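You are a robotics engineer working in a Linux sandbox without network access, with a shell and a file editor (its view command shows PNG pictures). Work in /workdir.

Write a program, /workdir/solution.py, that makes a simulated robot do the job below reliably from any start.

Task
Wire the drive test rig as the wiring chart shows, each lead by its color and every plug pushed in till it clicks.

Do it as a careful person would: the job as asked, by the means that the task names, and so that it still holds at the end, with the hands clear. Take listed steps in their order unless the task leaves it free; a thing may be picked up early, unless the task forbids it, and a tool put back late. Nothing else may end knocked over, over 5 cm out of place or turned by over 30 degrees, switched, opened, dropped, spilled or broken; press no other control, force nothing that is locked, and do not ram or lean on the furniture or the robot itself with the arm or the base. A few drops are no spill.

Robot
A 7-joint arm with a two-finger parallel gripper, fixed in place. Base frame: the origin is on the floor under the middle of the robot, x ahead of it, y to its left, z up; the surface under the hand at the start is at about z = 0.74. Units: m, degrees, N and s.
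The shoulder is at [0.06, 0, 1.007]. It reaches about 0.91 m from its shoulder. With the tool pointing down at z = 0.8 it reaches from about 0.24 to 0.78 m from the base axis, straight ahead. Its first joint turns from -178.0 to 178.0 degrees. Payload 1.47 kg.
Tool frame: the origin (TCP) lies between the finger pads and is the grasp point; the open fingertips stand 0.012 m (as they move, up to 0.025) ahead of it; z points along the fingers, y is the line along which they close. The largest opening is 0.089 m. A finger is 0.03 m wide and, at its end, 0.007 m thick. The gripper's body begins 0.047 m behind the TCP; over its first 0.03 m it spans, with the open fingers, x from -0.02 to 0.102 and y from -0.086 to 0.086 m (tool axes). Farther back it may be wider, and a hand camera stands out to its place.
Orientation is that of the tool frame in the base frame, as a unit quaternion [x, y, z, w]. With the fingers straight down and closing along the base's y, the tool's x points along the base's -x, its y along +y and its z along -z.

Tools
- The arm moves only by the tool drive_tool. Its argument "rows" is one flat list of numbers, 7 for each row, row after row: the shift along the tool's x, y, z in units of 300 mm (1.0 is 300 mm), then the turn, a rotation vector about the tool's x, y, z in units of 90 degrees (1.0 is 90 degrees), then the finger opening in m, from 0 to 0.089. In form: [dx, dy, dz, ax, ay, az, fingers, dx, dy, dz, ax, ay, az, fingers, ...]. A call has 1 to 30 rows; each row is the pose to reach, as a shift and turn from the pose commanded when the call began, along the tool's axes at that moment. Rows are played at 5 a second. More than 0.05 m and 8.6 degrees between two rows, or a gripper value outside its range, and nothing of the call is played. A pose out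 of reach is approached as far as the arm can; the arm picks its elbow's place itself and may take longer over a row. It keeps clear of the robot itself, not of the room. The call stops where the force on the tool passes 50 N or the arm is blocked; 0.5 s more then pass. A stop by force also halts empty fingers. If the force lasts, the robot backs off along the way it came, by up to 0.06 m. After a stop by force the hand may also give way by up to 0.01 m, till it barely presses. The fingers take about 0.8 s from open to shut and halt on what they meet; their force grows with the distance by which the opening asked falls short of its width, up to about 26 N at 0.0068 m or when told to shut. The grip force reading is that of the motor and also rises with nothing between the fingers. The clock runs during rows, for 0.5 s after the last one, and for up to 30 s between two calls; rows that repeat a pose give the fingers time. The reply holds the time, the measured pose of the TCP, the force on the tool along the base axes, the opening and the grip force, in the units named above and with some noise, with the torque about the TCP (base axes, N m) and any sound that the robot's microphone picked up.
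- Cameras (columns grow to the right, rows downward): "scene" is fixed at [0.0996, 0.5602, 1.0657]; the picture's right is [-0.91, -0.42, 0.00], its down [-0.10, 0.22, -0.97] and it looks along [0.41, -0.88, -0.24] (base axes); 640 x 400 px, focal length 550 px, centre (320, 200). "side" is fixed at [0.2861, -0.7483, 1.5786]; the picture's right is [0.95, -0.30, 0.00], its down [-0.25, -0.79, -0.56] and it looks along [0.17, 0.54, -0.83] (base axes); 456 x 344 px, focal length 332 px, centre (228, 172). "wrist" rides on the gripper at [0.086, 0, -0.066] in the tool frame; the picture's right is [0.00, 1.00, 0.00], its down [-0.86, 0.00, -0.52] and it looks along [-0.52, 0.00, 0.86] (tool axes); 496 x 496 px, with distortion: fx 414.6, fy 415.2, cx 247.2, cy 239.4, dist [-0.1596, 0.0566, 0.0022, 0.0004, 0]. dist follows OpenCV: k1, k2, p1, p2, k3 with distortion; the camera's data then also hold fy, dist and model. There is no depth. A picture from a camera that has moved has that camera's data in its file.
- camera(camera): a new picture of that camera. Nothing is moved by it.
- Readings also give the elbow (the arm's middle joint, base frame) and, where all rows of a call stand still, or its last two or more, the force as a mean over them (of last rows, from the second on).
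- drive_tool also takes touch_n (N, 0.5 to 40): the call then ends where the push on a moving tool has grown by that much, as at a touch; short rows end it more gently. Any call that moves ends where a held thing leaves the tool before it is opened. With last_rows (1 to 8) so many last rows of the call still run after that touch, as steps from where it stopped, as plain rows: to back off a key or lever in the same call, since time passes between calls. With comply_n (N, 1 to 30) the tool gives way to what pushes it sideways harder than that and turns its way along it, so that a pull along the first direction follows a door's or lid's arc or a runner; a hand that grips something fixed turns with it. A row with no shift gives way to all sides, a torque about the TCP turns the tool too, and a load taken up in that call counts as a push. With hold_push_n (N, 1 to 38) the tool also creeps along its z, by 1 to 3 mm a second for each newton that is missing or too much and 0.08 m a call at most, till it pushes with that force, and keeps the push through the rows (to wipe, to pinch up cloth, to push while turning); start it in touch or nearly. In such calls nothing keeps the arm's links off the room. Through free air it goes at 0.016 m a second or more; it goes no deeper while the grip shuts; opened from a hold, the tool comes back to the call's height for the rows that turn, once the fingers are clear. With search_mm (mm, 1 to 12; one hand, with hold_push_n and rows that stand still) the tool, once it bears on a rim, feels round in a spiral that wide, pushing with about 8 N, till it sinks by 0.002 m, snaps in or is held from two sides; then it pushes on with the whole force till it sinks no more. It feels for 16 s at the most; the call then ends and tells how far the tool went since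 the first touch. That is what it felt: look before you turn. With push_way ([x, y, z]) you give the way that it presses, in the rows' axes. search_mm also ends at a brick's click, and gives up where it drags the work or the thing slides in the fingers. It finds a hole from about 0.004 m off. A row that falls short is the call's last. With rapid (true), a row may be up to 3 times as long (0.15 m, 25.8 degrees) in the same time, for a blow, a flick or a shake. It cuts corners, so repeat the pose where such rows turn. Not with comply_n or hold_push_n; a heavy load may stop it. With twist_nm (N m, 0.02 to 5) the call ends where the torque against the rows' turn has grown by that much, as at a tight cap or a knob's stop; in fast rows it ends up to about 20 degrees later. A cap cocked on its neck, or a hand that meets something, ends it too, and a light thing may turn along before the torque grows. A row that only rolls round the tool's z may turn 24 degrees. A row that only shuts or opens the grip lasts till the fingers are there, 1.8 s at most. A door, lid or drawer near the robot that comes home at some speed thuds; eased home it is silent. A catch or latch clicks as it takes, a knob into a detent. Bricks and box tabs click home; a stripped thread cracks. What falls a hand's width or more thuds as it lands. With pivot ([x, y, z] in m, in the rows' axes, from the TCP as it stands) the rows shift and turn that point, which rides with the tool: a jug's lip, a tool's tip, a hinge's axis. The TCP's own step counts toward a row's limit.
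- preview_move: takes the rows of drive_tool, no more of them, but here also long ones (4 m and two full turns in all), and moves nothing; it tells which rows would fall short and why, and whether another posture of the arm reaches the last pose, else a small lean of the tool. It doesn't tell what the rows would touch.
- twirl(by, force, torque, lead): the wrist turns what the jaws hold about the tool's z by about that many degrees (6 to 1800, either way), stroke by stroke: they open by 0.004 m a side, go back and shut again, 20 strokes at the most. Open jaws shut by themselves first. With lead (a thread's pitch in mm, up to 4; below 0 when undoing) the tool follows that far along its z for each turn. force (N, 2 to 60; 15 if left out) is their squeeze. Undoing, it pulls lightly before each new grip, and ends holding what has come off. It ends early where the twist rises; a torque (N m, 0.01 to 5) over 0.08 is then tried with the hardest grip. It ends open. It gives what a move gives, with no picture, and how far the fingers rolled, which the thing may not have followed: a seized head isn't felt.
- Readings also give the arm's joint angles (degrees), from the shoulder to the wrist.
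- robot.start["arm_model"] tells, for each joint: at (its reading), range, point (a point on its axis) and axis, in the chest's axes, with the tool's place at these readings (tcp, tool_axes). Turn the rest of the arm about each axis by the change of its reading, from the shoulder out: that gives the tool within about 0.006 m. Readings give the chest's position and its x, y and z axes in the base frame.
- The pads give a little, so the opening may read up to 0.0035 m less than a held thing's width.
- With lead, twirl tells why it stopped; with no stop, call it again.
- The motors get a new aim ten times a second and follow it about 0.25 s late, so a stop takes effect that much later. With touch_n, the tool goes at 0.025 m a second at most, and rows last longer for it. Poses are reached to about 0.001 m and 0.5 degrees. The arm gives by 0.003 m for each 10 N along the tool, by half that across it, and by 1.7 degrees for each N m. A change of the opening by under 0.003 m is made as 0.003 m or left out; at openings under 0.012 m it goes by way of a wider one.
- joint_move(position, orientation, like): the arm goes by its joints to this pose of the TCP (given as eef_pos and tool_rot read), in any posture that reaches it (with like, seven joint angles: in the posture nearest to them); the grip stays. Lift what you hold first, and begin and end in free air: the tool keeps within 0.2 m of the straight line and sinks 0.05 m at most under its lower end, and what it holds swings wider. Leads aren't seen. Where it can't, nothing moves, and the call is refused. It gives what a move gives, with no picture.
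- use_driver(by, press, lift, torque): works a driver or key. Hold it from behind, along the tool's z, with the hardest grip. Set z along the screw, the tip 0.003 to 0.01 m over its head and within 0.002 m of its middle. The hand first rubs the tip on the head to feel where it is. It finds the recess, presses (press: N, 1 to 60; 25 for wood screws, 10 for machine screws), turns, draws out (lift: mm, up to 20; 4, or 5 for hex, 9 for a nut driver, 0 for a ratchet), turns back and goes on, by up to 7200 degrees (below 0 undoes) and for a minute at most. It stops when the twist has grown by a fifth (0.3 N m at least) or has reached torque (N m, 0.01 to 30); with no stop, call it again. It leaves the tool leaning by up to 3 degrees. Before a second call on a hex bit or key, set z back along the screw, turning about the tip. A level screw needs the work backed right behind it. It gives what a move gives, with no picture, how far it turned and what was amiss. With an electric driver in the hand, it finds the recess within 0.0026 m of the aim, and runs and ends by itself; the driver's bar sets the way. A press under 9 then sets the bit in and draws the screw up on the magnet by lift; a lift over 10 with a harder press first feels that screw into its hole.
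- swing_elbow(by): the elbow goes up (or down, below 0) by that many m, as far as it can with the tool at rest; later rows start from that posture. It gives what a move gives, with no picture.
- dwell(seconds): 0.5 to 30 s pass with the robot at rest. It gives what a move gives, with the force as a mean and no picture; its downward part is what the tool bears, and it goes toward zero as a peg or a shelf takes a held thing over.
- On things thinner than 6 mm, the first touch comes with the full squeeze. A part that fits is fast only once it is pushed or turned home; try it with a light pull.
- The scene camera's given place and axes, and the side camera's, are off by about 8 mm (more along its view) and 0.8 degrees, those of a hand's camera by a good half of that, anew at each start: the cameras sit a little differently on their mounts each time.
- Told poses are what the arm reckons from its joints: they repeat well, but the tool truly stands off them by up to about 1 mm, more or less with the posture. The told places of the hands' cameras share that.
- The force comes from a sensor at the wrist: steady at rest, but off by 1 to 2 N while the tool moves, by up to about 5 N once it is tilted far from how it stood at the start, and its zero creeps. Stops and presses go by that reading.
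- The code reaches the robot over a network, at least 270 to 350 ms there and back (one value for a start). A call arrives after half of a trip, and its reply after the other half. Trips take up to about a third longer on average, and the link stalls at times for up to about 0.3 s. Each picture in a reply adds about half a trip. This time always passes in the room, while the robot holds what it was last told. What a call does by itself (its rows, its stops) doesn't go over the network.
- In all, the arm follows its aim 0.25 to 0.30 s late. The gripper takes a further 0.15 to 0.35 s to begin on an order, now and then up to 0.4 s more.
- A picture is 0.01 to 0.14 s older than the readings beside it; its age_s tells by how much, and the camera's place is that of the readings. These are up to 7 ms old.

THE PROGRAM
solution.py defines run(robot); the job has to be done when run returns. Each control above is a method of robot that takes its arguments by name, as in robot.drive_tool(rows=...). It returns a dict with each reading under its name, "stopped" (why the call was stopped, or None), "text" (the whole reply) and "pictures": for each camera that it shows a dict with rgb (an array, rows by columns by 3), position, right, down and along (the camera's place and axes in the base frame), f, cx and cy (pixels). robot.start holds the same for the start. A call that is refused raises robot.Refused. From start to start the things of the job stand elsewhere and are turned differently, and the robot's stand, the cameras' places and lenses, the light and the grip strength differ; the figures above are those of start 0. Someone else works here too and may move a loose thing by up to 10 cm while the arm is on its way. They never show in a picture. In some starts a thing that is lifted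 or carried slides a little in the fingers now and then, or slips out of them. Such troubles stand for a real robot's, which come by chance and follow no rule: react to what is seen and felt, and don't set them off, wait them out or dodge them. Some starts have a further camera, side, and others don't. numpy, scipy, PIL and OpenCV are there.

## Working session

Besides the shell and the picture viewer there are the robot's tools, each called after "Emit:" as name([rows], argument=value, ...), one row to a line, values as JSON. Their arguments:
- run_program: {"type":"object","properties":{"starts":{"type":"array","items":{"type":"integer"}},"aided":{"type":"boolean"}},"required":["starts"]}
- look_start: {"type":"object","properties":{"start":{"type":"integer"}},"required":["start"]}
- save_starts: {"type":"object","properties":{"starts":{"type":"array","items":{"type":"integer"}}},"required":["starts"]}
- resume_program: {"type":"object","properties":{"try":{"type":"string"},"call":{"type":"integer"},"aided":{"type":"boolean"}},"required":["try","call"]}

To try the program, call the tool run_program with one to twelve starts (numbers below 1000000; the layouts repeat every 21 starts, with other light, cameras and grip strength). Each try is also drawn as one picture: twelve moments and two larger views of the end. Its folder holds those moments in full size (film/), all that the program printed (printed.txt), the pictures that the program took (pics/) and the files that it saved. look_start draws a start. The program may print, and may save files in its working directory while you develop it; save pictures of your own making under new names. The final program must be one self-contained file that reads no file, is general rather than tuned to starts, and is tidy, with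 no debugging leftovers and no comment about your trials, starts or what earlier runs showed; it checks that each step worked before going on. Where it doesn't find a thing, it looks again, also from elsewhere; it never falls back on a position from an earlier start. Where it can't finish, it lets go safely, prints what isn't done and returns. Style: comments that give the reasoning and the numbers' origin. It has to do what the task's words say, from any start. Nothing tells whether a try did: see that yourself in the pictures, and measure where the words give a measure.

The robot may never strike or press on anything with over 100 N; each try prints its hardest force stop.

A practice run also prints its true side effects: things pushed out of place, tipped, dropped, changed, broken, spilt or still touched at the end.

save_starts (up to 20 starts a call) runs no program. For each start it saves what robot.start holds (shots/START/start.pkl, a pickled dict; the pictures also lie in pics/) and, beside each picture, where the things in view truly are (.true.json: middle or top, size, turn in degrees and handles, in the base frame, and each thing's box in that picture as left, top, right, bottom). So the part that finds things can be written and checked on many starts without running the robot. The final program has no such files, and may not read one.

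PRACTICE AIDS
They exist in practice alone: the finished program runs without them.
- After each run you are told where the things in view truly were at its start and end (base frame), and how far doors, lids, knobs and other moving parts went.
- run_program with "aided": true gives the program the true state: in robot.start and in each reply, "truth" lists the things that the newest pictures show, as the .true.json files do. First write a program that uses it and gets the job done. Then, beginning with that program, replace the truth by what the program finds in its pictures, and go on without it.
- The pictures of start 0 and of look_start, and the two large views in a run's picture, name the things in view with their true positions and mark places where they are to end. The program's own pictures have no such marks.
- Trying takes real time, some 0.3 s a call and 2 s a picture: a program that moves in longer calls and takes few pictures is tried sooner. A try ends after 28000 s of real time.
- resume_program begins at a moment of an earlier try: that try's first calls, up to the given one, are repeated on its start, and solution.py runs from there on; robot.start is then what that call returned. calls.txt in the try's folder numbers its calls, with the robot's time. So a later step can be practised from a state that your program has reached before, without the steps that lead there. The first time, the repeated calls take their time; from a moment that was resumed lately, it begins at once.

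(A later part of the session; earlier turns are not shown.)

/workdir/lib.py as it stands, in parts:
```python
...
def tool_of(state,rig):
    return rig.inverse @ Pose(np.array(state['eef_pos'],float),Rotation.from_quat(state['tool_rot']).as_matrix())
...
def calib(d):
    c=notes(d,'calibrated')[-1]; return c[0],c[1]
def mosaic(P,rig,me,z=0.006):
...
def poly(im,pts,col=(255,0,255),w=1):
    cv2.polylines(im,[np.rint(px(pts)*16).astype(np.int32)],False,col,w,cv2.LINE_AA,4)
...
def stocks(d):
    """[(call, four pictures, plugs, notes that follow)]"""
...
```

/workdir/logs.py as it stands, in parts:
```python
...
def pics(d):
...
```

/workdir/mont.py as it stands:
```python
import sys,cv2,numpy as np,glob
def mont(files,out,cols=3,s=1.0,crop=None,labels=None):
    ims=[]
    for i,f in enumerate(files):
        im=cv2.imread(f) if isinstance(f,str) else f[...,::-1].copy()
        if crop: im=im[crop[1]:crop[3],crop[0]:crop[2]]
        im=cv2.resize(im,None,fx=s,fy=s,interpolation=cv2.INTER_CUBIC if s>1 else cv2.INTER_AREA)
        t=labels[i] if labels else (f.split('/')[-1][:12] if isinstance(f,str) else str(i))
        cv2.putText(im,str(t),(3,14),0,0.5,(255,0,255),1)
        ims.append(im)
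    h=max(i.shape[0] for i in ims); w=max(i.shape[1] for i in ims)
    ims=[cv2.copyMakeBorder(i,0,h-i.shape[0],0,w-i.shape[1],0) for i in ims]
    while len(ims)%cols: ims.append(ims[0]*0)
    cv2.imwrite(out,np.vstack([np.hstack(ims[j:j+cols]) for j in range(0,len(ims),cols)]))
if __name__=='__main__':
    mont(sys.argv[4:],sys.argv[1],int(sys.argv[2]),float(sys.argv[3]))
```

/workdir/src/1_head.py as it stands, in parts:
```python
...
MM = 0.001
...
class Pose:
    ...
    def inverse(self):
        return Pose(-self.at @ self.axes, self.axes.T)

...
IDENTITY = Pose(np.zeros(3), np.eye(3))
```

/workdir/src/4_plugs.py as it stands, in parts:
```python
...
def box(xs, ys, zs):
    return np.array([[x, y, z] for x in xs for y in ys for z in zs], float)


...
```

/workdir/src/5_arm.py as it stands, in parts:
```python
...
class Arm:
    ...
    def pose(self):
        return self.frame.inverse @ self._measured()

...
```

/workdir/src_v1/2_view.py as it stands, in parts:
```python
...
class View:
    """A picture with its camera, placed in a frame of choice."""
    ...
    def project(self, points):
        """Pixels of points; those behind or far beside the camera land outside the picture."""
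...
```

```bash
cd /workdir && cat src/2_view.py src/3_rig.py src/4_plugs.py
```

```text
# ---------------------------------------------------------------------------------------------
# Pictures
# ---------------------------------------------------------------------------------------------

class View:
    """A picture with its camera, placed in a frame of choice."""

    def __init__(self, picture, frame=IDENTITY, mount_error=np.zeros(6)):
        self.picture = picture
        self.rgb = np.ascontiguousarray(picture["rgb"][..., :3], np.uint8)
        axes = np.array([picture[key] for key in ("right", "down", "along")], float).T
        told = Pose(np.array(picture["position"], float), Rotation.from_matrix(axes).as_matrix())
        self.pose = frame.inverse @ told.stepped(mount_error)
        self.focal = np.array([picture["f"], picture.get("fy", picture["f"])], float)
        self.centre = np.array([picture["cx"], picture["cy"]], float)
        self.dist = np.array(picture.get("dist", np.zeros(5)), float)

    def project(self, points):
        """Pixels of points; those behind or far beside the camera land outside the picture."""
        local = self.pose.inverse(points)
        depth = np.maximum(local[..., 2], 1e-4)
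        x, y = (np.clip(local[..., i] / depth, -1.5, 1.5) for i in (0, 1))
        k1, k2, p1, p2, k3 = self.dist
        r2 = x * x + y * y
        gain = 1 + r2 * (k1 + r2 * (k2 + r2 * k3))
        bent = np.stack([x * gain + 2 * p1 * x * y + p2 * (r2 + 2 * x * x),
                         y * gain + p1 * (r2 + 2 * y * y) + 2 * p2 * x * y], -1)
        return bent * self.focal + self.centre

    def rays(self):
        """Each pixel's line of sight."""
        rows, columns = self.rgb.shape[:2]
        bent = (np.dstack(np.meshgrid(np.arange(columns), np.arange(rows))) - self.centre) / self.focal
        straight = bent
        for _ in range(4):
            r2 = (straight ** 2).sum(-1, keepdims=True)
            straight = bent / (1 + r2 * (self.dist[0] + r2 * self.dist[1]))
        return np.dstack([straight, np.ones((rows, columns))]) @ self.pose.axes.T

    def shows(self, points, margin=0):
        pixels = self.project(points)
        size = np.array(self.rgb.shape[1::-1])
        return ((pixels >= margin) & (pixels <= size - 1 - margin)).all(-1)

    def sample(self, image, points):
        """The image's values at a 2-D array of points, zero outside of it."""
        return sample(image, self.project(points))


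def sample(image, pixels):
    pixels = pixels.astype(np.float32)
    return cv2.remap(image, pixels[..., 0], pixels[..., 1], cv2.INTER_LINEAR)


def grid(xs, ys, z):
    """Points of a level plane, x along the rows' index and y along the columns'."""
    return np.stack(np.broadcast_arrays(xs[:, None], ys[None, :], z), -1)


# ---------------------------------------------------------------------------------------------
# Finding the rig
# ---------------------------------------------------------------------------------------------

def locate_rig(pictures):
    """The rig's frame to a centimetre or two, from the row of coloured modules, or None.

    Each picture is laid onto the level of the modules' tops and of their fronts, and the
    row is slid and turned over these maps to where most of it meets its own hue.
    """
    cell, border = 8 * MM, 100
    xs = np.arange(-border, border + 125) * cell            # origins 0 to 1 m ahead
    ys = np.arange(-border - 100, border + 100) * cell      # and 0.8 m to either side
    coloured = [module for module in MODULES if module[0] is not None]
    levels = [MODULE_TOP, 20 * MM]
    maps = np.zeros((len(coloured), len(levels), len(xs), len(ys)), np.float32)
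    for picture in pictures:
        view = View(picture)
        hue, saturation, value = cv2.split(
            cv2.cvtColor(view.rgb.astype(np.float32), cv2.COLOR_RGB2HSV))
        vivid = ramp(saturation, 0.35, 0.55) * (value > 25)
        weight = 1.0 if "dist" in picture else 0.4      # the hand camera is nearer and truer
        for j, height in enumerate(levels):
            pixels = view.project(grid(xs, ys, BENCH_Z + height))
            for i, module in enumerate(coloured):
                match = vivid * ramp(abs(wrapped(hue - module[0])), 22, 12)
                maps[i, j] += weight * sample(match.astype(np.float32), pixels)

    best = (0.0, None, None)
    for yaw in np.arange(-80, 80, 1.0):
        found = np.zeros((len(coloured), 125, 200), np.float32)
        for i, (_, left, right, depth) in enumerate(coloured):
            # Level, mm behind the front and weight: the hue has to reach to the top's far
            # end and to the front's foot, and to stop there.
            spots = [(0, 8, 1), (0, depth - 8, 1), (1, 0, 1), (0, depth + 12, -1), (1, -16, -1)]
            for (j, x, weight), y in product(spots, -np.linspace(left + 5, right - 5, 5)):
                row, column, _ = np.rint(turn(yaw) @ [x, y, 0] * MM / cell + border).astype(int)
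                found[i] += weight / 15 * maps[i, j, row:row + 125, column:column + 200]
        score = np.sqrt(found.clip(0)).sum(0)       # the root favours places where all fit
        row, column = np.unravel_index(score.argmax(), score.shape)
        if score[row, column] > best[0]:
            origin = np.array([xs[border + row], ys[border + column], BENCH_Z])
            best = (score[row, column], Pose(origin, turn(yaw)), found[:, row, column])
    return best[1] if best[1] is not None and (best[2] > 0.15).sum() >= 4 else None


def find_socket(view, name, reach):
    """Where a free socket shows on the rig's front, within reach of its place, or None.

    A socket is a dark hole with a thin bright rim.  The front is redrawn flat on, where the
    rim has its true size and can be matched with a drawing of it.
    """
    kind, cell = KINDS[COLOUR_OF[name]], 0.25
    half = np.array(kind.rim) / 2

    def mesh(margin):
        wide, high = np.ceil((half + margin) / cell)
        return np.meshgrid(np.arange(-wide, wide + 1) * cell, np.arange(-high, high + 1) * cell)

    y, z = mesh(1.5)
    outside = np.hypot(y, z) - half[0] if kind.round else np.maximum(abs(y) - half[0],
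                                                                     abs(z) - half[1])
    front = 0.1 if name == "BATTERY OUT" else 0.6       # how bright the module is beside the rim
    drawing = np.exp(-outside ** 2 / 0.3) * (1 - front / 2) + front * ramp(outside, -0.5, 0.5)
    y, z = mesh(1.5 + reach / MM)
    patch = view.sample(view.rgb, socket_mouth(name) + np.stack([0 * y, y, z], -1) * MM)
    lightness = patch.min(-1).astype(np.float32) + patch.max(-1)
    score = cv2.matchTemplate(lightness, drawing.astype(np.float32), cv2.TM_CCOEFF_NORMED)
    row, column = np.unravel_index(score.argmax(), score.shape)
    if score[row, column] < 0.62 or not (0 < row < len(score) - 1
                                         and 0 < column < score.shape[1] - 1):
        return None

    def summit(line, i):
        before, top, after = line[i - 1:i + 2]
        return i + (before - after) / (2 * (before - 2 * top + after) - 1e-9) - len(line) // 2

    offset = np.array([0, summit(score[row], column), summit(score[:, column], row)])
    return socket_mouth(name) + offset * cell * MM


def calibrate(pictures, rig, mount_error, reaches):
    """Fit the rig's frame and the hand camera's mounting error to the sockets in pictures.

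    Seen with the hand turned and leaning in different ways, the two can be told apart.
    Each round looks for the sockets within a shorter reach of where the last one put them.
    Returns both, and for each picture the number of sockets that agree with the fit.
    """
    spread = np.r_[[5 * MM] * 3, [0.5] * 3]     # of the mounting error, as given with the task
    agreeing = np.zeros(len(pictures), int)
    for reach in reaches:
        sightings = []
        for picture in pictures:
            view = View(picture, rig, mount_error)
            places = {name: find_socket(view, name, reach) for name in SOCKETS
                      if view.shows(socket_mouth(name), margin=30)
                      and np.linalg.norm(socket_mouth(name) - view.pose.at) < 0.3}
            names = [name for name in places if places[name] is not None]
            sightings.append((np.reshape([socket_mouth(name) for name in names], (-1, 3)),
                              view.project(np.reshape([places[name] for name in names], (-1, 3)))))
        if sum(len(mouths) for mouths, _ in sightings) < 3:
            break

        def unpack(x, rig=rig):
            return rig.stepped([*x[:3], 0, 0, x[3]]), x[4:]

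        def misses(x):
            return [View(picture, *unpack(x)).project(mouths) - pixels
                    for picture, (mouths, pixels) in zip(pictures, sightings)]

        def residuals(x):       # in units of 0.3 px, the scatter of a rim's measured middle
            return np.r_[np.concatenate(misses(x)).ravel() / 0.3, x[4:] / spread,
                         (rig.at[2] + x[2] - BENCH_Z) / (5 * MM)]

        fit = least_squares(residuals, np.r_[np.zeros(4), mount_error], loss="soft_l1",
                            x_scale=np.r_[[5 * MM] * 3, 1, spread])
        agreeing = np.array([(np.linalg.norm(miss, axis=1) < 2).sum() for miss in misses(fit.x)])
        rig, mount_error = unpack(fit.x)
    return rig, mount_error, agreeing


# ---------------------------------------------------------------------------------------------
# Finding plugs
# ---------------------------------------------------------------------------------------------

# Hue and how far it may stray, once the picture is balanced on the grey bench.
HUES = {"red": (1, 13), "orange": (27, 13), "yellow": (54, 14), "green": (122, 30),
        "blue": (220, 22)}
BOARD_EDGE = -5 * MM        # the modules' board stands out before their front


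def box(xs, ys, zs):
    return np.array([[x, y, z] for x in xs for y in ys for z in zs], float)


def fingertip(opening):
    """How far the fingertips stand ahead of the TCP; they swing on an arc as they shut."""
    return np.interp(opening, [0, 0.017, 0.03, 0.05, 0.089], [24.3, 25.3, 24.9, 23.1, 12.3]) * MM


def finger_shapes(opening):
    """Convex parts of both fingers, as points in the tool frame."""
    inner, tip = opening / 2 / MM, fingertip(opening) / MM
    pad = box((-15, 15), (inner, inner + 7), (tip, tip - 50))
    knuckle = box((-15, 15), (inner, inner + 14), (tip - 17, tip - 50))
    link = np.vstack([box((-15, 15), (inner + 2, inner + 24), (tip - 40,)),
                      box((-20, 20), (15, 75), (-50,))])
    return [part * [MM, side * MM, MM] for part in (pad, knuckle, link) for side in (1, -1)]


class Sight:
    """A view of the bench, sorted pixel by pixel into the leads' colours and bare bench.

    What is neither (the rig, the fingers, other things) speaks neither for a plug nor against.
    """

    def __init__(self, view, tool, opening):
        self.view = view
        rgb = cv2.GaussianBlur(view.rgb.astype(np.float32), (0, 0), 0.7)
        self.logarithm = np.log(rgb + 25)       # edges count alike in light and in shade
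        fingers = np.zeros(rgb.shape[:2], np.uint8)
        for part in finger_shapes(opening):
            outline = cv2.convexHull(view.project(tool(part)).astype(np.float32))
            cv2.fillConvexPoly(fingers, np.rint(outline).astype(np.int32), 1)
        self.unhidden = 1 - cv2.dilate(fingers, np.ones((5, 5))).astype(np.float32)
        rays = view.rays()
        landing = view.pose.at[0] + rays[..., 0] * view.pose.at[2] / np.maximum(-rays[..., 2], 1e-3)
        usable = self.unhidden * (landing < BOARD_EDGE)

        _, saturation, value = cv2.split(cv2.cvtColor(rgb, cv2.COLOR_RGB2HSV))
        grey = (usable > 0) & (saturation < 0.3) & (value > 40)
        cast = np.median(rgb[grey], axis=0) if grey.any() else np.full(3, 128, np.float32)
        rgb *= cast.mean() / cast
        hue, saturation, value = cv2.split(cv2.cvtColor(rgb, cv2.COLOR_RGB2HSV))
        window = 0.07 / view.pose.at[2] * view.focal[0]     # 7 cm: a plug is the lesser part
        lightness = value / local_median(np.where(grey, value, np.nan), window, cast.mean())
        vivid = ramp(saturation, 0.2, 0.6) * ramp(lightness, 0.3, 0.5)
        shares = {colour: vivid * ramp(abs(wrapped(hue - middle)), stray + 3, stray - 3)
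                  for colour, (middle, stray) in HUES.items()}
        shares["white"] = ramp(lightness, 1.05, 1.35) * ramp(saturation, 0.3, 0.15)
        shares["black"] = ramp(lightness, 0.65, 0.35) * (1 - vivid)
        self.colours = shares       # these take in the rig, too
        self.shares = {colour: share * usable for colour, share in shares.items()}
        self.bench = np.clip(1 - vivid - shares["white"] - shares["black"], 0, 1) * usable


def local_median(image, window, default):
    """Median of the finite values in a window round each pixel, taken from 15 x 15 of them."""
    step = max(1, int(window / 15))
    thinned = image[::step, ::step]
    windows = sliding_window_view(np.pad(thinned, 7, constant_values=np.nan), (15, 15))
    ranked = np.sort(windows.reshape(*thinned.shape, -1))
    count = np.isfinite(ranked).sum(-1)
    median = np.take_along_axis(ranked, count[..., None] // 2, -1)[..., 0]
    median[count < 10] = default
    return cv2.resize(median, image.shape[::-1], interpolation=cv2.INTER_LINEAR)


@dataclass(frozen=True, eq=False)
class Plug:
    colour: str
    pose: Pose                  # of the body's middle, x toward the nose
    match: float = 0.0          # 1 where the picture shows just its outline
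    socket: str = None          # where it is seated
    cable: np.ndarray = None    # points from the boot to the lead's middle

    def shapes(self):
        """Points of its convex parts: body, boot, nose and the first bit of cable."""
        kind, front = KINDS[self.colour], BODY[0] / 2
        angles = np.radians(np.arange(0, 360, 30))

        def rod(*rings):
            return np.vstack([np.c_[0 * angles + x, np.cos(angles) * width / 2,
                                    np.sin(angles) * width / 2] for x, width in rings])

        length, width, height = np.array(kind.nose) * MM
        nose = (rod((front, width), (front + length, width)) if kind.round else
                box((front, front + length), (width / 2, -width / 2), (height / 2, -height / 2)))
        end = -front - BOOT
        return [self.pose(points) for points in (
            box(*np.outer(BODY / 2 - 0.3 * MM, [1, -1])), rod((-front, 8.4 * MM), (end, 6 * MM)),
            nose, rod((end, CABLE), (end - 12 * MM, CABLE)))]

    def distances(self, eye, points):
        """For each part, how far points of a level plane lie outside its outline from the eye."""
        distances = []
        for shape in self.shapes():
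            rays = shape - eye
            cast = rays[:, :2] * ((points[0, 0, 2] - eye[2]) / rays[:, 2:]) + eye[:2]
            hull = cast[cv2.convexHull(cast.astype(np.float32), returnPoints=False)[:, 0]]
            edges = np.roll(hull, -1, axis=0) - hull
            normals = edges[:, ::-1] * [1, -1] / np.linalg.norm(edges, axis=1, keepdims=True)
            beyond = normals @ points[..., :2].reshape(-1, 2).T - (hull * normals).sum(1)[:, None]
            distances.append(beyond.max(0).reshape(points.shape[:2]))
        return distances

    def template(self, eye, points):
        """+1 where it shows its colour, -1 in a ring round it and 0 where either may be."""
        body, boot, nose, cable = self.distances(eye, points)
        solid = np.minimum(body, boot)
        if not KINDS[self.colour].metal:
            solid = np.minimum(solid, nose)
        ring = (solid > MM) & (solid < 6 * MM) & (nose > MM) & (cable > 3 * MM)
        template = np.where((solid < 0) | (cable < 0), 1, -1 * ring).astype(np.float32)
        return template / abs(template).sum()

    def edges(self, eye):
        """Points, a millimetre apart, and directions of the edges that show from the eye."""
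        kind, eye = KINDS[self.colour], self.pose.inverse(eye)
        half, nose = BODY / 2 - 0.4 * MM, np.array(kind.nose) * MM / 2      # rounded edges
        lines = []
        for middle, size in [(np.zeros(3), half)] + [([BODY[0] / 2 + nose[0], 0, 0], nose)] * (
                not kind.round):
            for axis in range(3):
                for corner in box(*[(0,) if i == axis else (1, -1) for i in range(3)]):
                    if ((eye - middle) * corner > size).any():      # a face of it is turned to us
                        lines.append((middle + corner * size, np.eye(3)[axis] * (size[axis] - MM)))
        aside = np.cross(eye, [1, 0, 0]) / np.linalg.norm(eye[1:])
        for side in (aside, -aside):        # the boot's two flanks
            lines.append((side * 3.5 * MM - [BODY[0] / 2 + 0.6 * BOOT, 0, 0],
                          side * 0.45 * MM + [3.8 * MM, 0, 0]))
        points, directions = [], []
        for middle, reach in lines:
            count = int(2 * np.linalg.norm(reach) / MM) + 1
            points += [middle + share * reach for share in np.linspace(-1, 1, count)]
            directions += [reach / np.linalg.norm(reach)] * count
        points, directions = np.array(points), np.array(directions)
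        # The body hides a point if the way from it to the eye runs through the body.
        crossings = (np.array([-1, 1])[:, None, None] * (half - 0.3 * MM) - points) / (eye - points)
        hidden = np.maximum(crossings.min(0).max(-1), 0) < crossings.max(0).min(-1)
        return points[~hidden], directions[~hidden]


def lying_at(xy, yaw):
    return Pose(np.array([*xy[:2], BODY[2] / 2]), turn(yaw))


def match_plug(sight, colour, point):
    """The best of all headings, and of the places within 12 mm of a point, for a lying plug."""
    cell, reach = 1.2 * MM, 10
    steps = np.arange(-32 - reach, 33 + reach) * cell
    points = grid(point[0] + steps, point[1] + steps, BODY[2] / 2)
    evidence = sight.view.sample(sight.shares[colour] - sight.bench, points)
    best = Plug(colour, lying_at(point, 0))
    for yaw in range(-180, 180, 10):
        template = Plug(colour, lying_at(point, yaw)).template(
            sight.view.pose.at, points[reach:-reach, reach:-reach])
        scores = cv2.matchTemplate(evidence, template, cv2.TM_CCORR)
        if scores.max() > best.match:
            shift = np.array(np.unravel_index(scores.argmax(), scores.shape)) - reach
            best = Plug(colour, lying_at(point[:2] + shift * cell, yaw), scores.max())
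    return best


def fit_plug(sights, plug, spread, held=False):
    """Move a plug's pose until its edges lie on those in the pictures; returns how well, too.

    `spread` is how far it may well be off, along and about its own axes.  The contrast across
    each edge point is tabled once; then clouds of poses, ever narrower, are scored on the table.
    """
    spread, random = np.asarray(spread, float), np.random.default_rng(0)
    offsets = np.arange(-40, 40.1, 0.25)        # px across an edge
    mean = np.zeros(6)
    for narrowing in (1.0, 0.3):
        here = Plug(plug.colour, plug.pose.stepped(mean * spread))
        tables, slopes = [], []
        for sight in sights:
            project = sight.view.project
            points, directions = here.edges(sight.view.pose.at)
            pixels = project(here.pose(points))
            along = project(here.pose(points + directions * MM)) - pixels
            across = along[:, ::-1] * [1, -1] / np.linalg.norm(along, axis=1, keepdims=True)
            ladder = pixels[:, None] + across[:, None] * offsets[:, None]
            contrast = np.linalg.norm(sample(sight.logarithm, ladder + across[:, None])
                                      - sample(sight.logarithm, ladder - across[:, None]), axis=-1)
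            seen = sample(np.ones_like(sight.unhidden) if held else sight.unhidden, ladder)
            tables.append(np.where(seen > 0.99, contrast / (contrast + 0.4), 0.2))
            slopes.append(np.stack([
                ((project(plug.pose.stepped((mean + 0.1 * unit) * spread)(points)) - pixels)
                 * across).sum(-1) / 0.1 for unit in np.eye(6)]))
        table, slope = np.vstack(tables), np.hstack(slopes)
        centre, cover = mean, np.eye(6) * narrowing ** 2
        for _ in range(7):
            cloud = random.multivariate_normal(centre, cover, 1200)
            rungs = np.rint((cloud - mean) @ slope / 0.25).astype(int) + len(offsets) // 2
            fits = table[np.arange(len(table)), np.clip(rungs, 0, len(offsets) - 1)].mean(1)
            best = cloud[np.argsort(0.006 * (cloud ** 2).sum(1) - fits)[:50]]
            centre, cover = best.mean(0), 1.5 * np.cov(best.T)
        mean = centre
    return replace(plug, pose=plug.pose.stepped(mean * spread)), fits.max()


def find_plugs(sight, colour):
    """The plugs of a colour that lie on the bench in a sight, the best matched first."""
    cell = 1.5 * MM
    points = grid(np.arange(-0.42, 0, cell), sight.view.pose.at[1] + np.arange(-0.3, 0.3, cell),
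                  BODY[2] / 2)
    # A cable fills a third of a 13 mm square, a plug's body all of it.
    fill = cv2.blur(sight.view.sample(sight.shares[colour], points), (9, 9))
    plugs = []
    for _ in range(5):
        if fill.max() < 0.6:
            break
        blob = points[np.unravel_index(cv2.blur(fill, (7, 7)).argmax(), fill.shape)]
        plug = match_plug(sight, colour, blob)
        fill[np.linalg.norm(points - blob, axis=-1) < 12 * MM] = 0
        fill[np.minimum.reduce(plug.distances(sight.view.pose.at, points)) < 3 * MM] = 0
        if plug.match > 0.4:
            plugs.append(plug)
    return sorted(plugs, key=lambda plug: -plug.match)
```

```bash
cd /workdir && cat lib.py logs.py st.py t_seq.py film.py; ls runs/013_start0 runs/013_start0/pics
```

```text
import numpy as np,re,pickle,json,glob
for f in ('1_head','2_view','3_rig','4_plugs','5_arm','6_leads','7_job'):
    exec(compile(open(f'/workdir/src/{f}.py').read(),f'/workdir/src/{f}.py','exec'))
from logs import load,pics
from mont import mont
np.set_printoptions(precision=3,suppress=True,linewidth=170)
def cal008(s):
    t=open(f'runs/008_start{s}/printed.txt').read()
    l=[x for x in t.split('\n') if x.startswith('fine')][0]
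    n=[float(x) for x in re.findall(r'-?\d+\.?\d*(?:e-?\d+)?',l)]
    return Pose(np.array(n[:3]),turn(n[3])),np.array(n[4:10])
def tool_of(state,rig):
    return rig.inverse @ Pose(np.array(state['eef_pos'],float),Rotation.from_quat(state['tool_rot']).as_matrix())
def sight_of(p,rig,me):
    return Sight(View(p,rig,me),tool_of(p['state'],rig),p['state']['finger_gap'])
PAL=dict(red=(255,0,0),orange=(255,140,0),yellow=(255,255,0),green=(0,200,0),blue=(0,0,255),white=(255,255,255),black=(0,0,0))
def classes(s):
    im=s.bench[...,None]*np.array([128,128,128.]); tot=s.bench.copy()
    for c,v in s.shares.items(): im+=v[...,None]*np.array(PAL[c]); tot+=v
    im+=np.clip(1-tot,0,1)[...,None]*np.array([120,0,120])
    return np.clip(im,0,255).astype(np.uint8)
def draw(im,view,plug,k=1,col=(0,255,255)):
    for sh in plug.shapes()[:3]:
        h=cv2.convexHull(((view.project(sh)+0.5)*k-0.5).astype(np.float32))
        cv2.polylines(im,[np.rint(h*16).astype(np.int32)],True,col,1,cv2.LINE_AA,4)
    u=view.project(plug.pose.at)*k
    cv2.putText(im,'%.2f'%plug.match,(int(u[0])+8,int(u[1])),0,0.45,(255,0,255),1)
def true_plugs(truth,rig):
    out=[]
    for t in truth or []:
        if t['name'].endswith('plug'):
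            c=t['name'].split()[0]; yaw=t['yaw']+90-rig.yaw
            out.append((c,rig.inverse(t['centre'])+turn(yaw)@[{'blue':-1.5,'black':0,'orange':0}.get(c,0.5)*MM,0,0],yaw))
    return out
def unplain(x):
    if isinstance(x,tuple) and x and x[0]=='Pose': return Pose(x[1],x[2])
    if isinstance(x,tuple) and x and x[0]=='Plug': return Plug(x[1],unplain(x[2]),*x[3:])
    if isinstance(x,list): return [unplain(v) for v in x]
    if isinstance(x,dict): return {k:unplain(v) for k,v in x.items()}
    return x
def notes(d,key):
    return [unplain(r) for n,k,r in load(d)[1] if n=='note' and k==key]
def calib(d):
    c=notes(d,'calibrated')[-1]; return c[0],c[1]
def mosaic(P,rig,me,z=0.006):
    pts=grid(np.arange(0.05,-0.38,-MM),np.arange(0.13,-0.8,-MM),z)
    best=np.full(pts.shape[:2],9.); im=np.zeros(pts.shape[:2]+(3,),np.uint8)
    for p in P:
        s=sight_of(p,rig,me); v=s.view
        d=np.linalg.norm(pts-v.pose.at,axis=-1)+5*(v.sample(s.unhidden,pts)<0.99)+20*~v.shows(pts)
        k=d<best; im[k]=v.sample(v.rgb,pts)[k]; best[k]=d[k]
    for x in (0,100,200,300): cv2.line(im,(0,50+x),(12,50+x),(255,0,255))
    for n,s in SOCKETS.items(): cv2.circle(im,(int(130+s),50),4,PAL[COLOUR_OF[n]],-1)
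    return im
def px(p): 
    p=np.asarray(p)/MM; return np.stack([130-p[...,1],50-p[...,0]],-1)
def poly(im,pts,col=(255,0,255),w=1):
    cv2.polylines(im,[np.rint(px(pts)*16).astype(np.int32)],False,col,w,cv2.LINE_AA,4)
def layout(s):
    d=glob.glob(f'runs/01[01]_start{s}')[0]
    P=pics(d); rig,me=calib(d)
    return P,rig,me,[sight_of(p,rig,me) for p in P[-4:]]
def note(*a): print(*a) if VERBOSE else None
VERBOSE=False
def layout_plugs(s):
    import os
    P,rig,me,sights=layout(s); f=f'v/plugs{s}.pkl'
    if not os.path.exists(f):
        out=[]
        for c in CHART:
            found=[]
            for plug in sorted((p for sg in sights for p in find_plugs(sg,c)),key=lambda p:-p.match):
                if all(np.linalg.norm(plug.pose.at-o.pose.at)>14*MM for o in found): found.append(plug)
            out+=[(c,p.pose.at,p.pose.axes,p.match,trace(sights,p)) for p in found[:2]]
        pickle.dump(out,open(f,'wb'))
    return P,rig,me,sights,[Plug(c,Pose(a,x),m,None,t) for c,a,x,m,t in pickle.load(open(f,'rb'))]
def stocks(d):
    """[(call, four pictures, plugs, notes that follow)]"""
    start,log=load(d); out=[]; st=start; P=[]; n=0
    for name,kw,r in log:
        if name=='note':
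            if kw=='stock': out.append(dict(call=n,pics=P[-4:],plugs=unplain(r)[0],notes=[]))
            elif out: out[-1]['notes'].append((kw,unplain(r)))
            continue
        if isinstance(r,dict):
            n=r['n']
            if 'eef_pos' in r: st=r
            if name=='camera':
                p=r['pictures'][kw['camera']]; p['call']=n; p['state']=st; P.append(p)
    return out
import pickle,cv2,numpy as np,glob
def load(d):
    start,log=pickle.load(open(d+'/log.pkl','rb'))
    for n,kw,r in log:
        if isinstance(r,dict) and r.get('pictures'):
            for p in r['pictures'].values(): p['rgb']=cv2.imdecode(p['rgb'],1)
    return start,log
def pics(d):
    start,log=load(d); out=[]; st=start
    for i,(n,kw,r) in enumerate(log):
        if n=='note':
            if out: out[-1]['notes'].append((kw,r))
            continue
        if isinstance(r,dict) and 'eef_pos' in r: st=r
        if n=='camera':
            p=r['pictures'][kw['camera']]; p['call']=r.get('n',i+1); p['state']=st; p['truth']=r.get('truth'); p['notes']=[]; out.append(p)
    return out
import sys,glob,re
for d in sorted(sum([glob.glob(f'runs/{a}*') for a in sys.argv[1:]],[]),key=lambda d:(d[:8],int(d.split('start')[1].split('_')[0]))):
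    try: L=[l for l in open(d+'/loud.txt').read().split('\n') if l]
    except FileNotFoundError: L=['no log']
    print('==',d,open(d+'/printed.txt').read().strip().replace('\n',' | ')[-300:])
    for l in L[:14]: print('   ',re.sub(r' +',' ',re.sub(r' p-?[\d.]+ r-?[\d.]+','',l))[:120])
    if len(L)>14: print('    ...',len(L))
# usage: t_seq.py run:start:call_from:call_to:s_centre ...   (one row each)
from lib import *
import sys
rows=[];N=6
for a in sys.argv[1:]:
    run,s,c0,c1,sc=a.split(':'); d=f'runs/{run}_start{s}'; rig,me=calib(d); sc=int(sc)
    S=[x for x in stocks(d) if int(c0)<=x['call']<=int(c1)][:N]; row=[]
    for x in S:
        im=mosaic(x['pics'],rig,me,0.01)
        for p in x['plugs']:
            if not p.socket: poly(im,p.pose(box((-.013,.013),(-.0085,.0085),(0,))[[0,1,3,2,0]]),(255,0,255))
        l=int(np.clip(130+sc-160,0,im.shape[1]-320)); im=im[20:340,l:l+320].copy()
        act=[(k,v) for k,v in x['notes'] if k.split()[0] in('connect','ASIDE','TUG')]
        cv2.putText(im,f"{s} #{x['call']} "+(' '.join([act[0][0][:3],act[0][1][0] if isinstance(act[0][1][0],str) else act[0][1][0].colour]) if act else ''),(3,312),0,0.45,(255,255,0),1)
        row.append(im)
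    rows.append(row)
W=max(map(len,rows))
cv2.imwrite('v/a.png',np.vstack([np.hstack(r+[0*r[0]]*(W-len(r))) for r in rows])[...,::-1])
import sys
from logs import *; from mont import mont
d=sys.argv[1]; P=pics(d); a=int(sys.argv[2]); b=int(sys.argv[3]); cols=int(sys.argv[4]) if len(sys.argv)>4 else 6
sel=[p for p in P if a<=p['call']<=b]
if len(sys.argv)>5: sel=[p for p in sel if p['notes'] and p['notes'][0][0] in sys.argv[5].split(',')]
mont([p['rgb'] for p in sel],'v/a.png',cols,min(1.0,1980/496/cols),labels=[f"{p['call']} "+' '.join(k if k!='connect' else str(v[0]) for k,v in p['notes'] if k in('connect','take','held','seated','TROUBLE')) for p in sel])
print(len(sel),[p['call'] for p in sel])
runs/013_start0:
calls.txt
film
film.png
log.pkl
log.txt
loud.txt
pics
printed.txt
solution.py

runs/013_start0/pics:
000_scene.json
000_scene.png
000_side.json
000_side.png
000_wrist.json
000_wrist.png
002_scene.json
002_scene.png
004_scene.json
004_scene.png
006_scene.json
006_scene.png
```

```bash
cd /workdir && cat > t_hand.py <<'EOF'
from lib import *
P=pics('runs/013_start0')
ims=[]
for p in P:
    v=View(p); tool=tool_of(p['state'],IDENTITY)
    # redraw on the tool's plane through TCP facing the camera
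    k=0.25*MM
    eye=tool.inverse(v.pose.at); print(eye, p['state']['finger_gap'])
    a=np.arange(-0.1,0.1,k); z=np.arange(-0.11,0.04,k)
    A,Z=np.meshgrid(a,z)
    if abs(eye[0])>abs(eye[1]): pts=np.stack([0*A+np.sign(eye[0])*0.015,A,Z],-1)
    else: pts=np.stack([A,0*A+np.sign(eye[1])*0.02,Z],-1)
    im=cv2.remap(v.rgb,*[v.project(tool(pts))[...,i].astype(np.float32) for i in (0,1)],cv2.INTER_CUBIC)
    im=np.clip(255*(im/255.)**0.7,0,255).astype(np.uint8)
    for t in range(-100,100,10):
        u=int((t*MM-a[0])/k); cv2.line(im,(u,0),(u,8),(255,0,0)); cv2.putText(im,str(t),(u-10,20),0,0.35,(255,0,0))
        for s in range(-110,40,10): im[int((s*MM-z[0])/k),u]=(255,255,0)
    for s in range(-110,40,10):
        u=int((s*MM-z[0])/k); cv2.putText(im,str(s),(0,u+4),0,0.35,(255,0,0))
    ims.append(im)
cv2.imwrite('v/a.png',np.hstack([ims[0],ims[2]])[...,::-1])
EOF
python3 t_hand.py
```

```text
[ 0.408 -0.001 -0.161] 0.0259
[ 0.408 -0.001 -0.161] 0.034
[ 0.001 -0.408 -0.159] 0.0259
```

View /workdir/v/a.png

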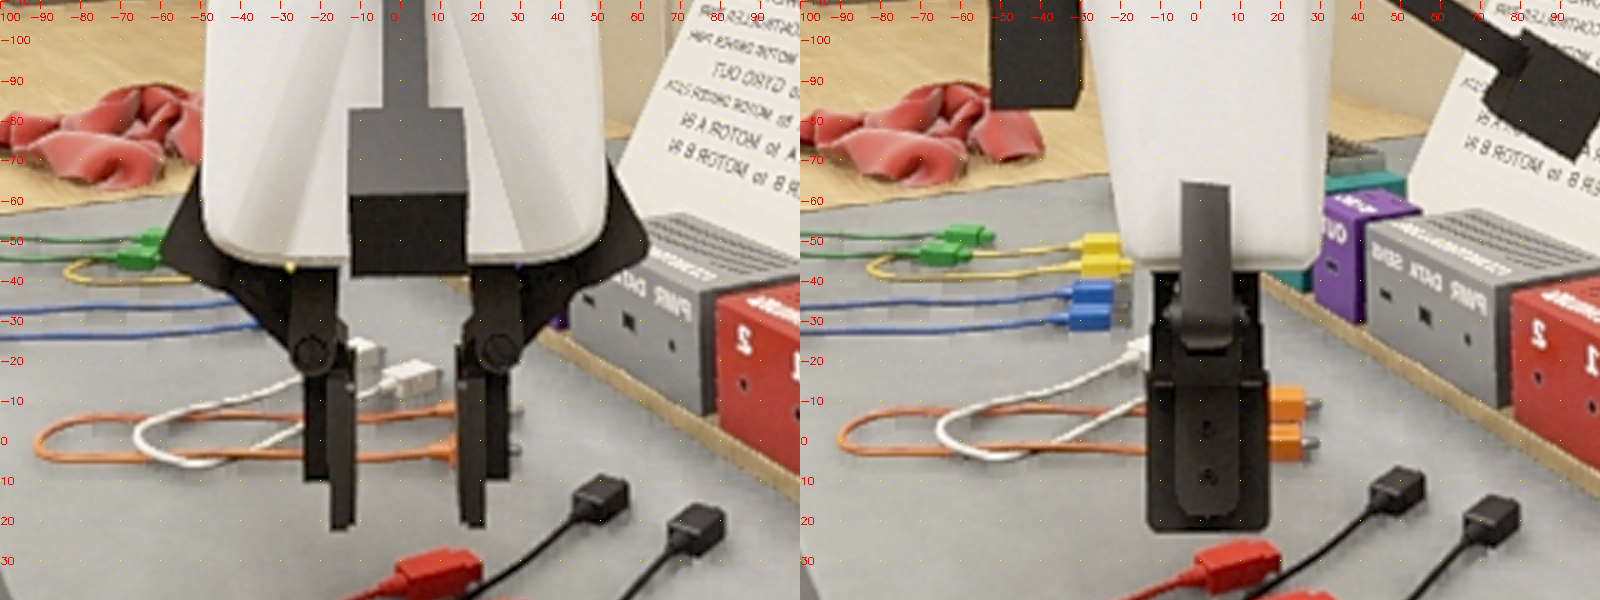

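```bash
cd /workdir && python3 st.py 012; cat > t_end.py <<'EOF'
# usage: t_end.py run start... : last survey of each
from lib import *
import sys
ims=[]
for s in sys.argv[2:]:
    d=glob.glob(f'runs/{sys.argv[1]}_start{s}')[0]; rig,me=calib(d); x=stocks(d)[-1]
    im=mosaic(x['pics'],rig,me,0.01)
    for p in x['plugs']:
        if not p.socket: poly(im,p.pose(box((-.013,.013),(-.0085,.0085),(0,))[[0,1,3,2,0]]),(255,0,255)); print(s,p.colour,(p.pose.at/MM).round(),round(p.pose.yaw))
    cv2.putText(im,f"{s} #{x['call']}",(3,340),0,0.6,(255,255,0),1); ims.append(im[20:360,40:900])
ims+=[0*ims[0]]*(len(ims)%2)
cv2.imwrite('v/a.png',np.vstack([np.hstack(ims[i:i+2]) for i in range(0,len(ims),2)])[...,::-1])
EOF
python3 t_end.py 012 0 1 3 4 5 9 12 8
```

```text
== runs/012_start0 not seated: {'POWER HUB 2', 'CONTROLLER PWR', 'MOTOR DRIVER PWR'} | wall 1093 cpu 231 calls 617
    #42 ASIDE black<[ -65.4 -102. 6.5] y-30.0>0.88 <[ -70. -102. 6.5] y-9.0>
    #195 TROUBLE there was no room for the fingers
    #212 TROUBLE there was no room for the fingers
    #229 TROUBLE there was no room for the fingers
    #246 TROUBLE there was no room for the fingers
    #263 TROUBLE there was no room for the fingers
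    #280 TROUBLE there was no room for the fingers
    #331 TROUBLE there was no room for the fingers
    #348 TROUBLE there was no room for the fingers
    #365 TROUBLE there was no room for the fingers
    #382 TROUBLE there was no room for the fingers
    #570 TROUBLE something lay in the fingers' way
== runs/012_start1 not seated: {'POWER HUB IN', 'MOTOR B IN'} | wall 983 cpu 164 calls 594
    #332 TROUBLE there was no room for the fingers
    #349 TROUBLE there was no room for the fingers
    #366 TROUBLE there was no room for the fingers
    #383 TROUBLE there was no room for the fingers
    #400 TROUBLE there was no room for the fingers
    #512 TROUBLE there was no room for the fingers
    #529 TROUBLE there was no room for the fingers
    #546 TROUBLE there was no room for the fingers
    #563 TROUBLE there was no room for the fingers
    #580 TROUBLE there was no room for the fingers
== runs/012_start3 not seated: {'CONTROLLER PWR'} | wall 1061 cpu 171 calls 549
    #275 TROUBLE there was no room for the fingers
    #292 TROUBLE there was no room for the fingers
    #309 TROUBLE there was no room for the fingers
    #326 TROUBLE there was no room for the fingers
    #343 TROUBLE there was no room for the fingers
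== runs/012_start4 not seated: {'MOTOR DRIVER A'} | wall 966 cpu 148 calls 551
    #273 SLID [ 0.0005 0.0002 0.0027 0. -4.263 0. ]
    #278 BLOCKED BATTERY OUT 0 0
    #337 TROUBLE there was no room for the fingers
    #354 TROUBLE there was no room for the fingers
    #371 TROUBLE there was no room for the fingers
    #388 TROUBLE there was no room for the fingers
    #405 TROUBLE there was no room for the fingers
== runs/012_start5 not seated: {'CONTROLLER SENS', 'MOTOR DRIVER B'} | wall 1132 cpu 196 calls 637
    #77 TROUBLE there was no room for the fingers
    #94 TROUBLE there was no room for the fingers
    #111 TROUBLE there was no room for the fingers
    #128 TROUBLE there was no room for the fingers
    #145 TROUBLE there was no room for the fingers
    #370 BLOCKED BATTERY OUT 0 0
    #375 BLOCKED BATTERY OUT 0 2.500
    #380 BLOCKED BATTERY OUT 0 -2.500
    #385 BLOCKED BATTERY OUT 0 5
    #390 BLOCKED BATTERY OUT 0 -5
    #395 BLOCKED BATTERY OUT 2 0
    #432 BLOCKED POWER HUB IN 0 0
    #495 SLID [ 0.0025 0.0006 -0.0008 -0. 2.3156 0. ]
    #555 TROUBLE there was no room for the fingers
    ... 18
== runs/012_start8 not seated: set() | wall 1078 cpu 150 calls 571
    #42 ASIDE black<[-54.6 -62.9 6.5] y-20.0>0.90 <[-70. 47.1 6.5] y14.3>
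    #398 ASIDE green<[ -45.9 -506.5 6.5] y-20.0>0.88 <[-120. -476.5 6.5] y-1.4>
    #421 ASIDE yellow<[-167.7 -544.3 6.5] y-0.0>0.85 <[ -95. -604.3 6.5] y-6.9>
== runs/012_start9 not seated: {'BATTERY OUT', 'CONTROLLER SENS', 'POWER HUB 1'} | wall 1761 cpu 262 calls 953
    #147 SLID [ 0.002 -0.0028 -0.0016 -0. -0.1769 -0. ]
    #180 SLID [-0.0011 -0.0023 0.0029 0. -8.4014 0. ]
    #185 BLOCKED POWER HUB IN 0 0
    #190 BLOCKED POWER HUB IN 0 2.500
    #195 BLOCKED POWER HUB IN 0 -2.500
    #201 BLOCKED POWER HUB IN 0 5
    #206 BLOCKED POWER HUB IN 0 -5
    #211 BLOCKED POWER HUB IN 2 0
    #216 BLOCKED POWER HUB IN -2 0
    #216 TROUBLE the plug did not go in
    #282 BLOCKED BATTERY OUT 0 0
    #286 BLOCKED BATTERY OUT 0 2.500
    #292 BLOCKED BATTERY OUT 0 -2.500
    #297 BLOCKED BATTERY OUT 0 5
    ... 70
== runs/012_start12 not seated: {'CONTROLLER DATA', 'MOTOR DRIVER PWR'} | wall 1228 cpu 209 calls 640
    #42 ASIDE orange<[ -69.3 -211.1 6.5] y-20.0>0.90 <[-120. -241.1 6.5] y-20.0>
    #227 TROUBLE there was no room for the fingers
    #244 TROUBLE there was no room for the fingers
    #261 TROUBLE there was no room for the fingers
    #278 TROUBLE there was no room for the fingers
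    #295 TROUBLE there was no room for the fingers
    #349 TROUBLE the lead caught on something
    #375 TROUBLE the lead caught on something
    #401 TROUBLE the lead caught on something
    #427 TROUBLE the lead caught on something
0 black [ -46. -169.    6.] -20
0 orange [ -59. -204.    6.] 50
0 orange [ -46. -242.    6.] 60
1 red [-33. -44.   6.] -10
1 green [ -44. -719.    6.] -40
3 black [ -51. -177.    6.] -20
4 yellow [ -46. -491.    6.] 30
5 white [ -46. -253.    6.] 30
5 green [ -40. -622.    6.] 10
9 red [-65.   9.   6.] 30
9 black [-386. -213.    6.] 100
9 white [ -25. -315.    6.] 0
12 orange [ -94. -412.    6.] -30
12 blue [ -22. -425.    6.] -50
```

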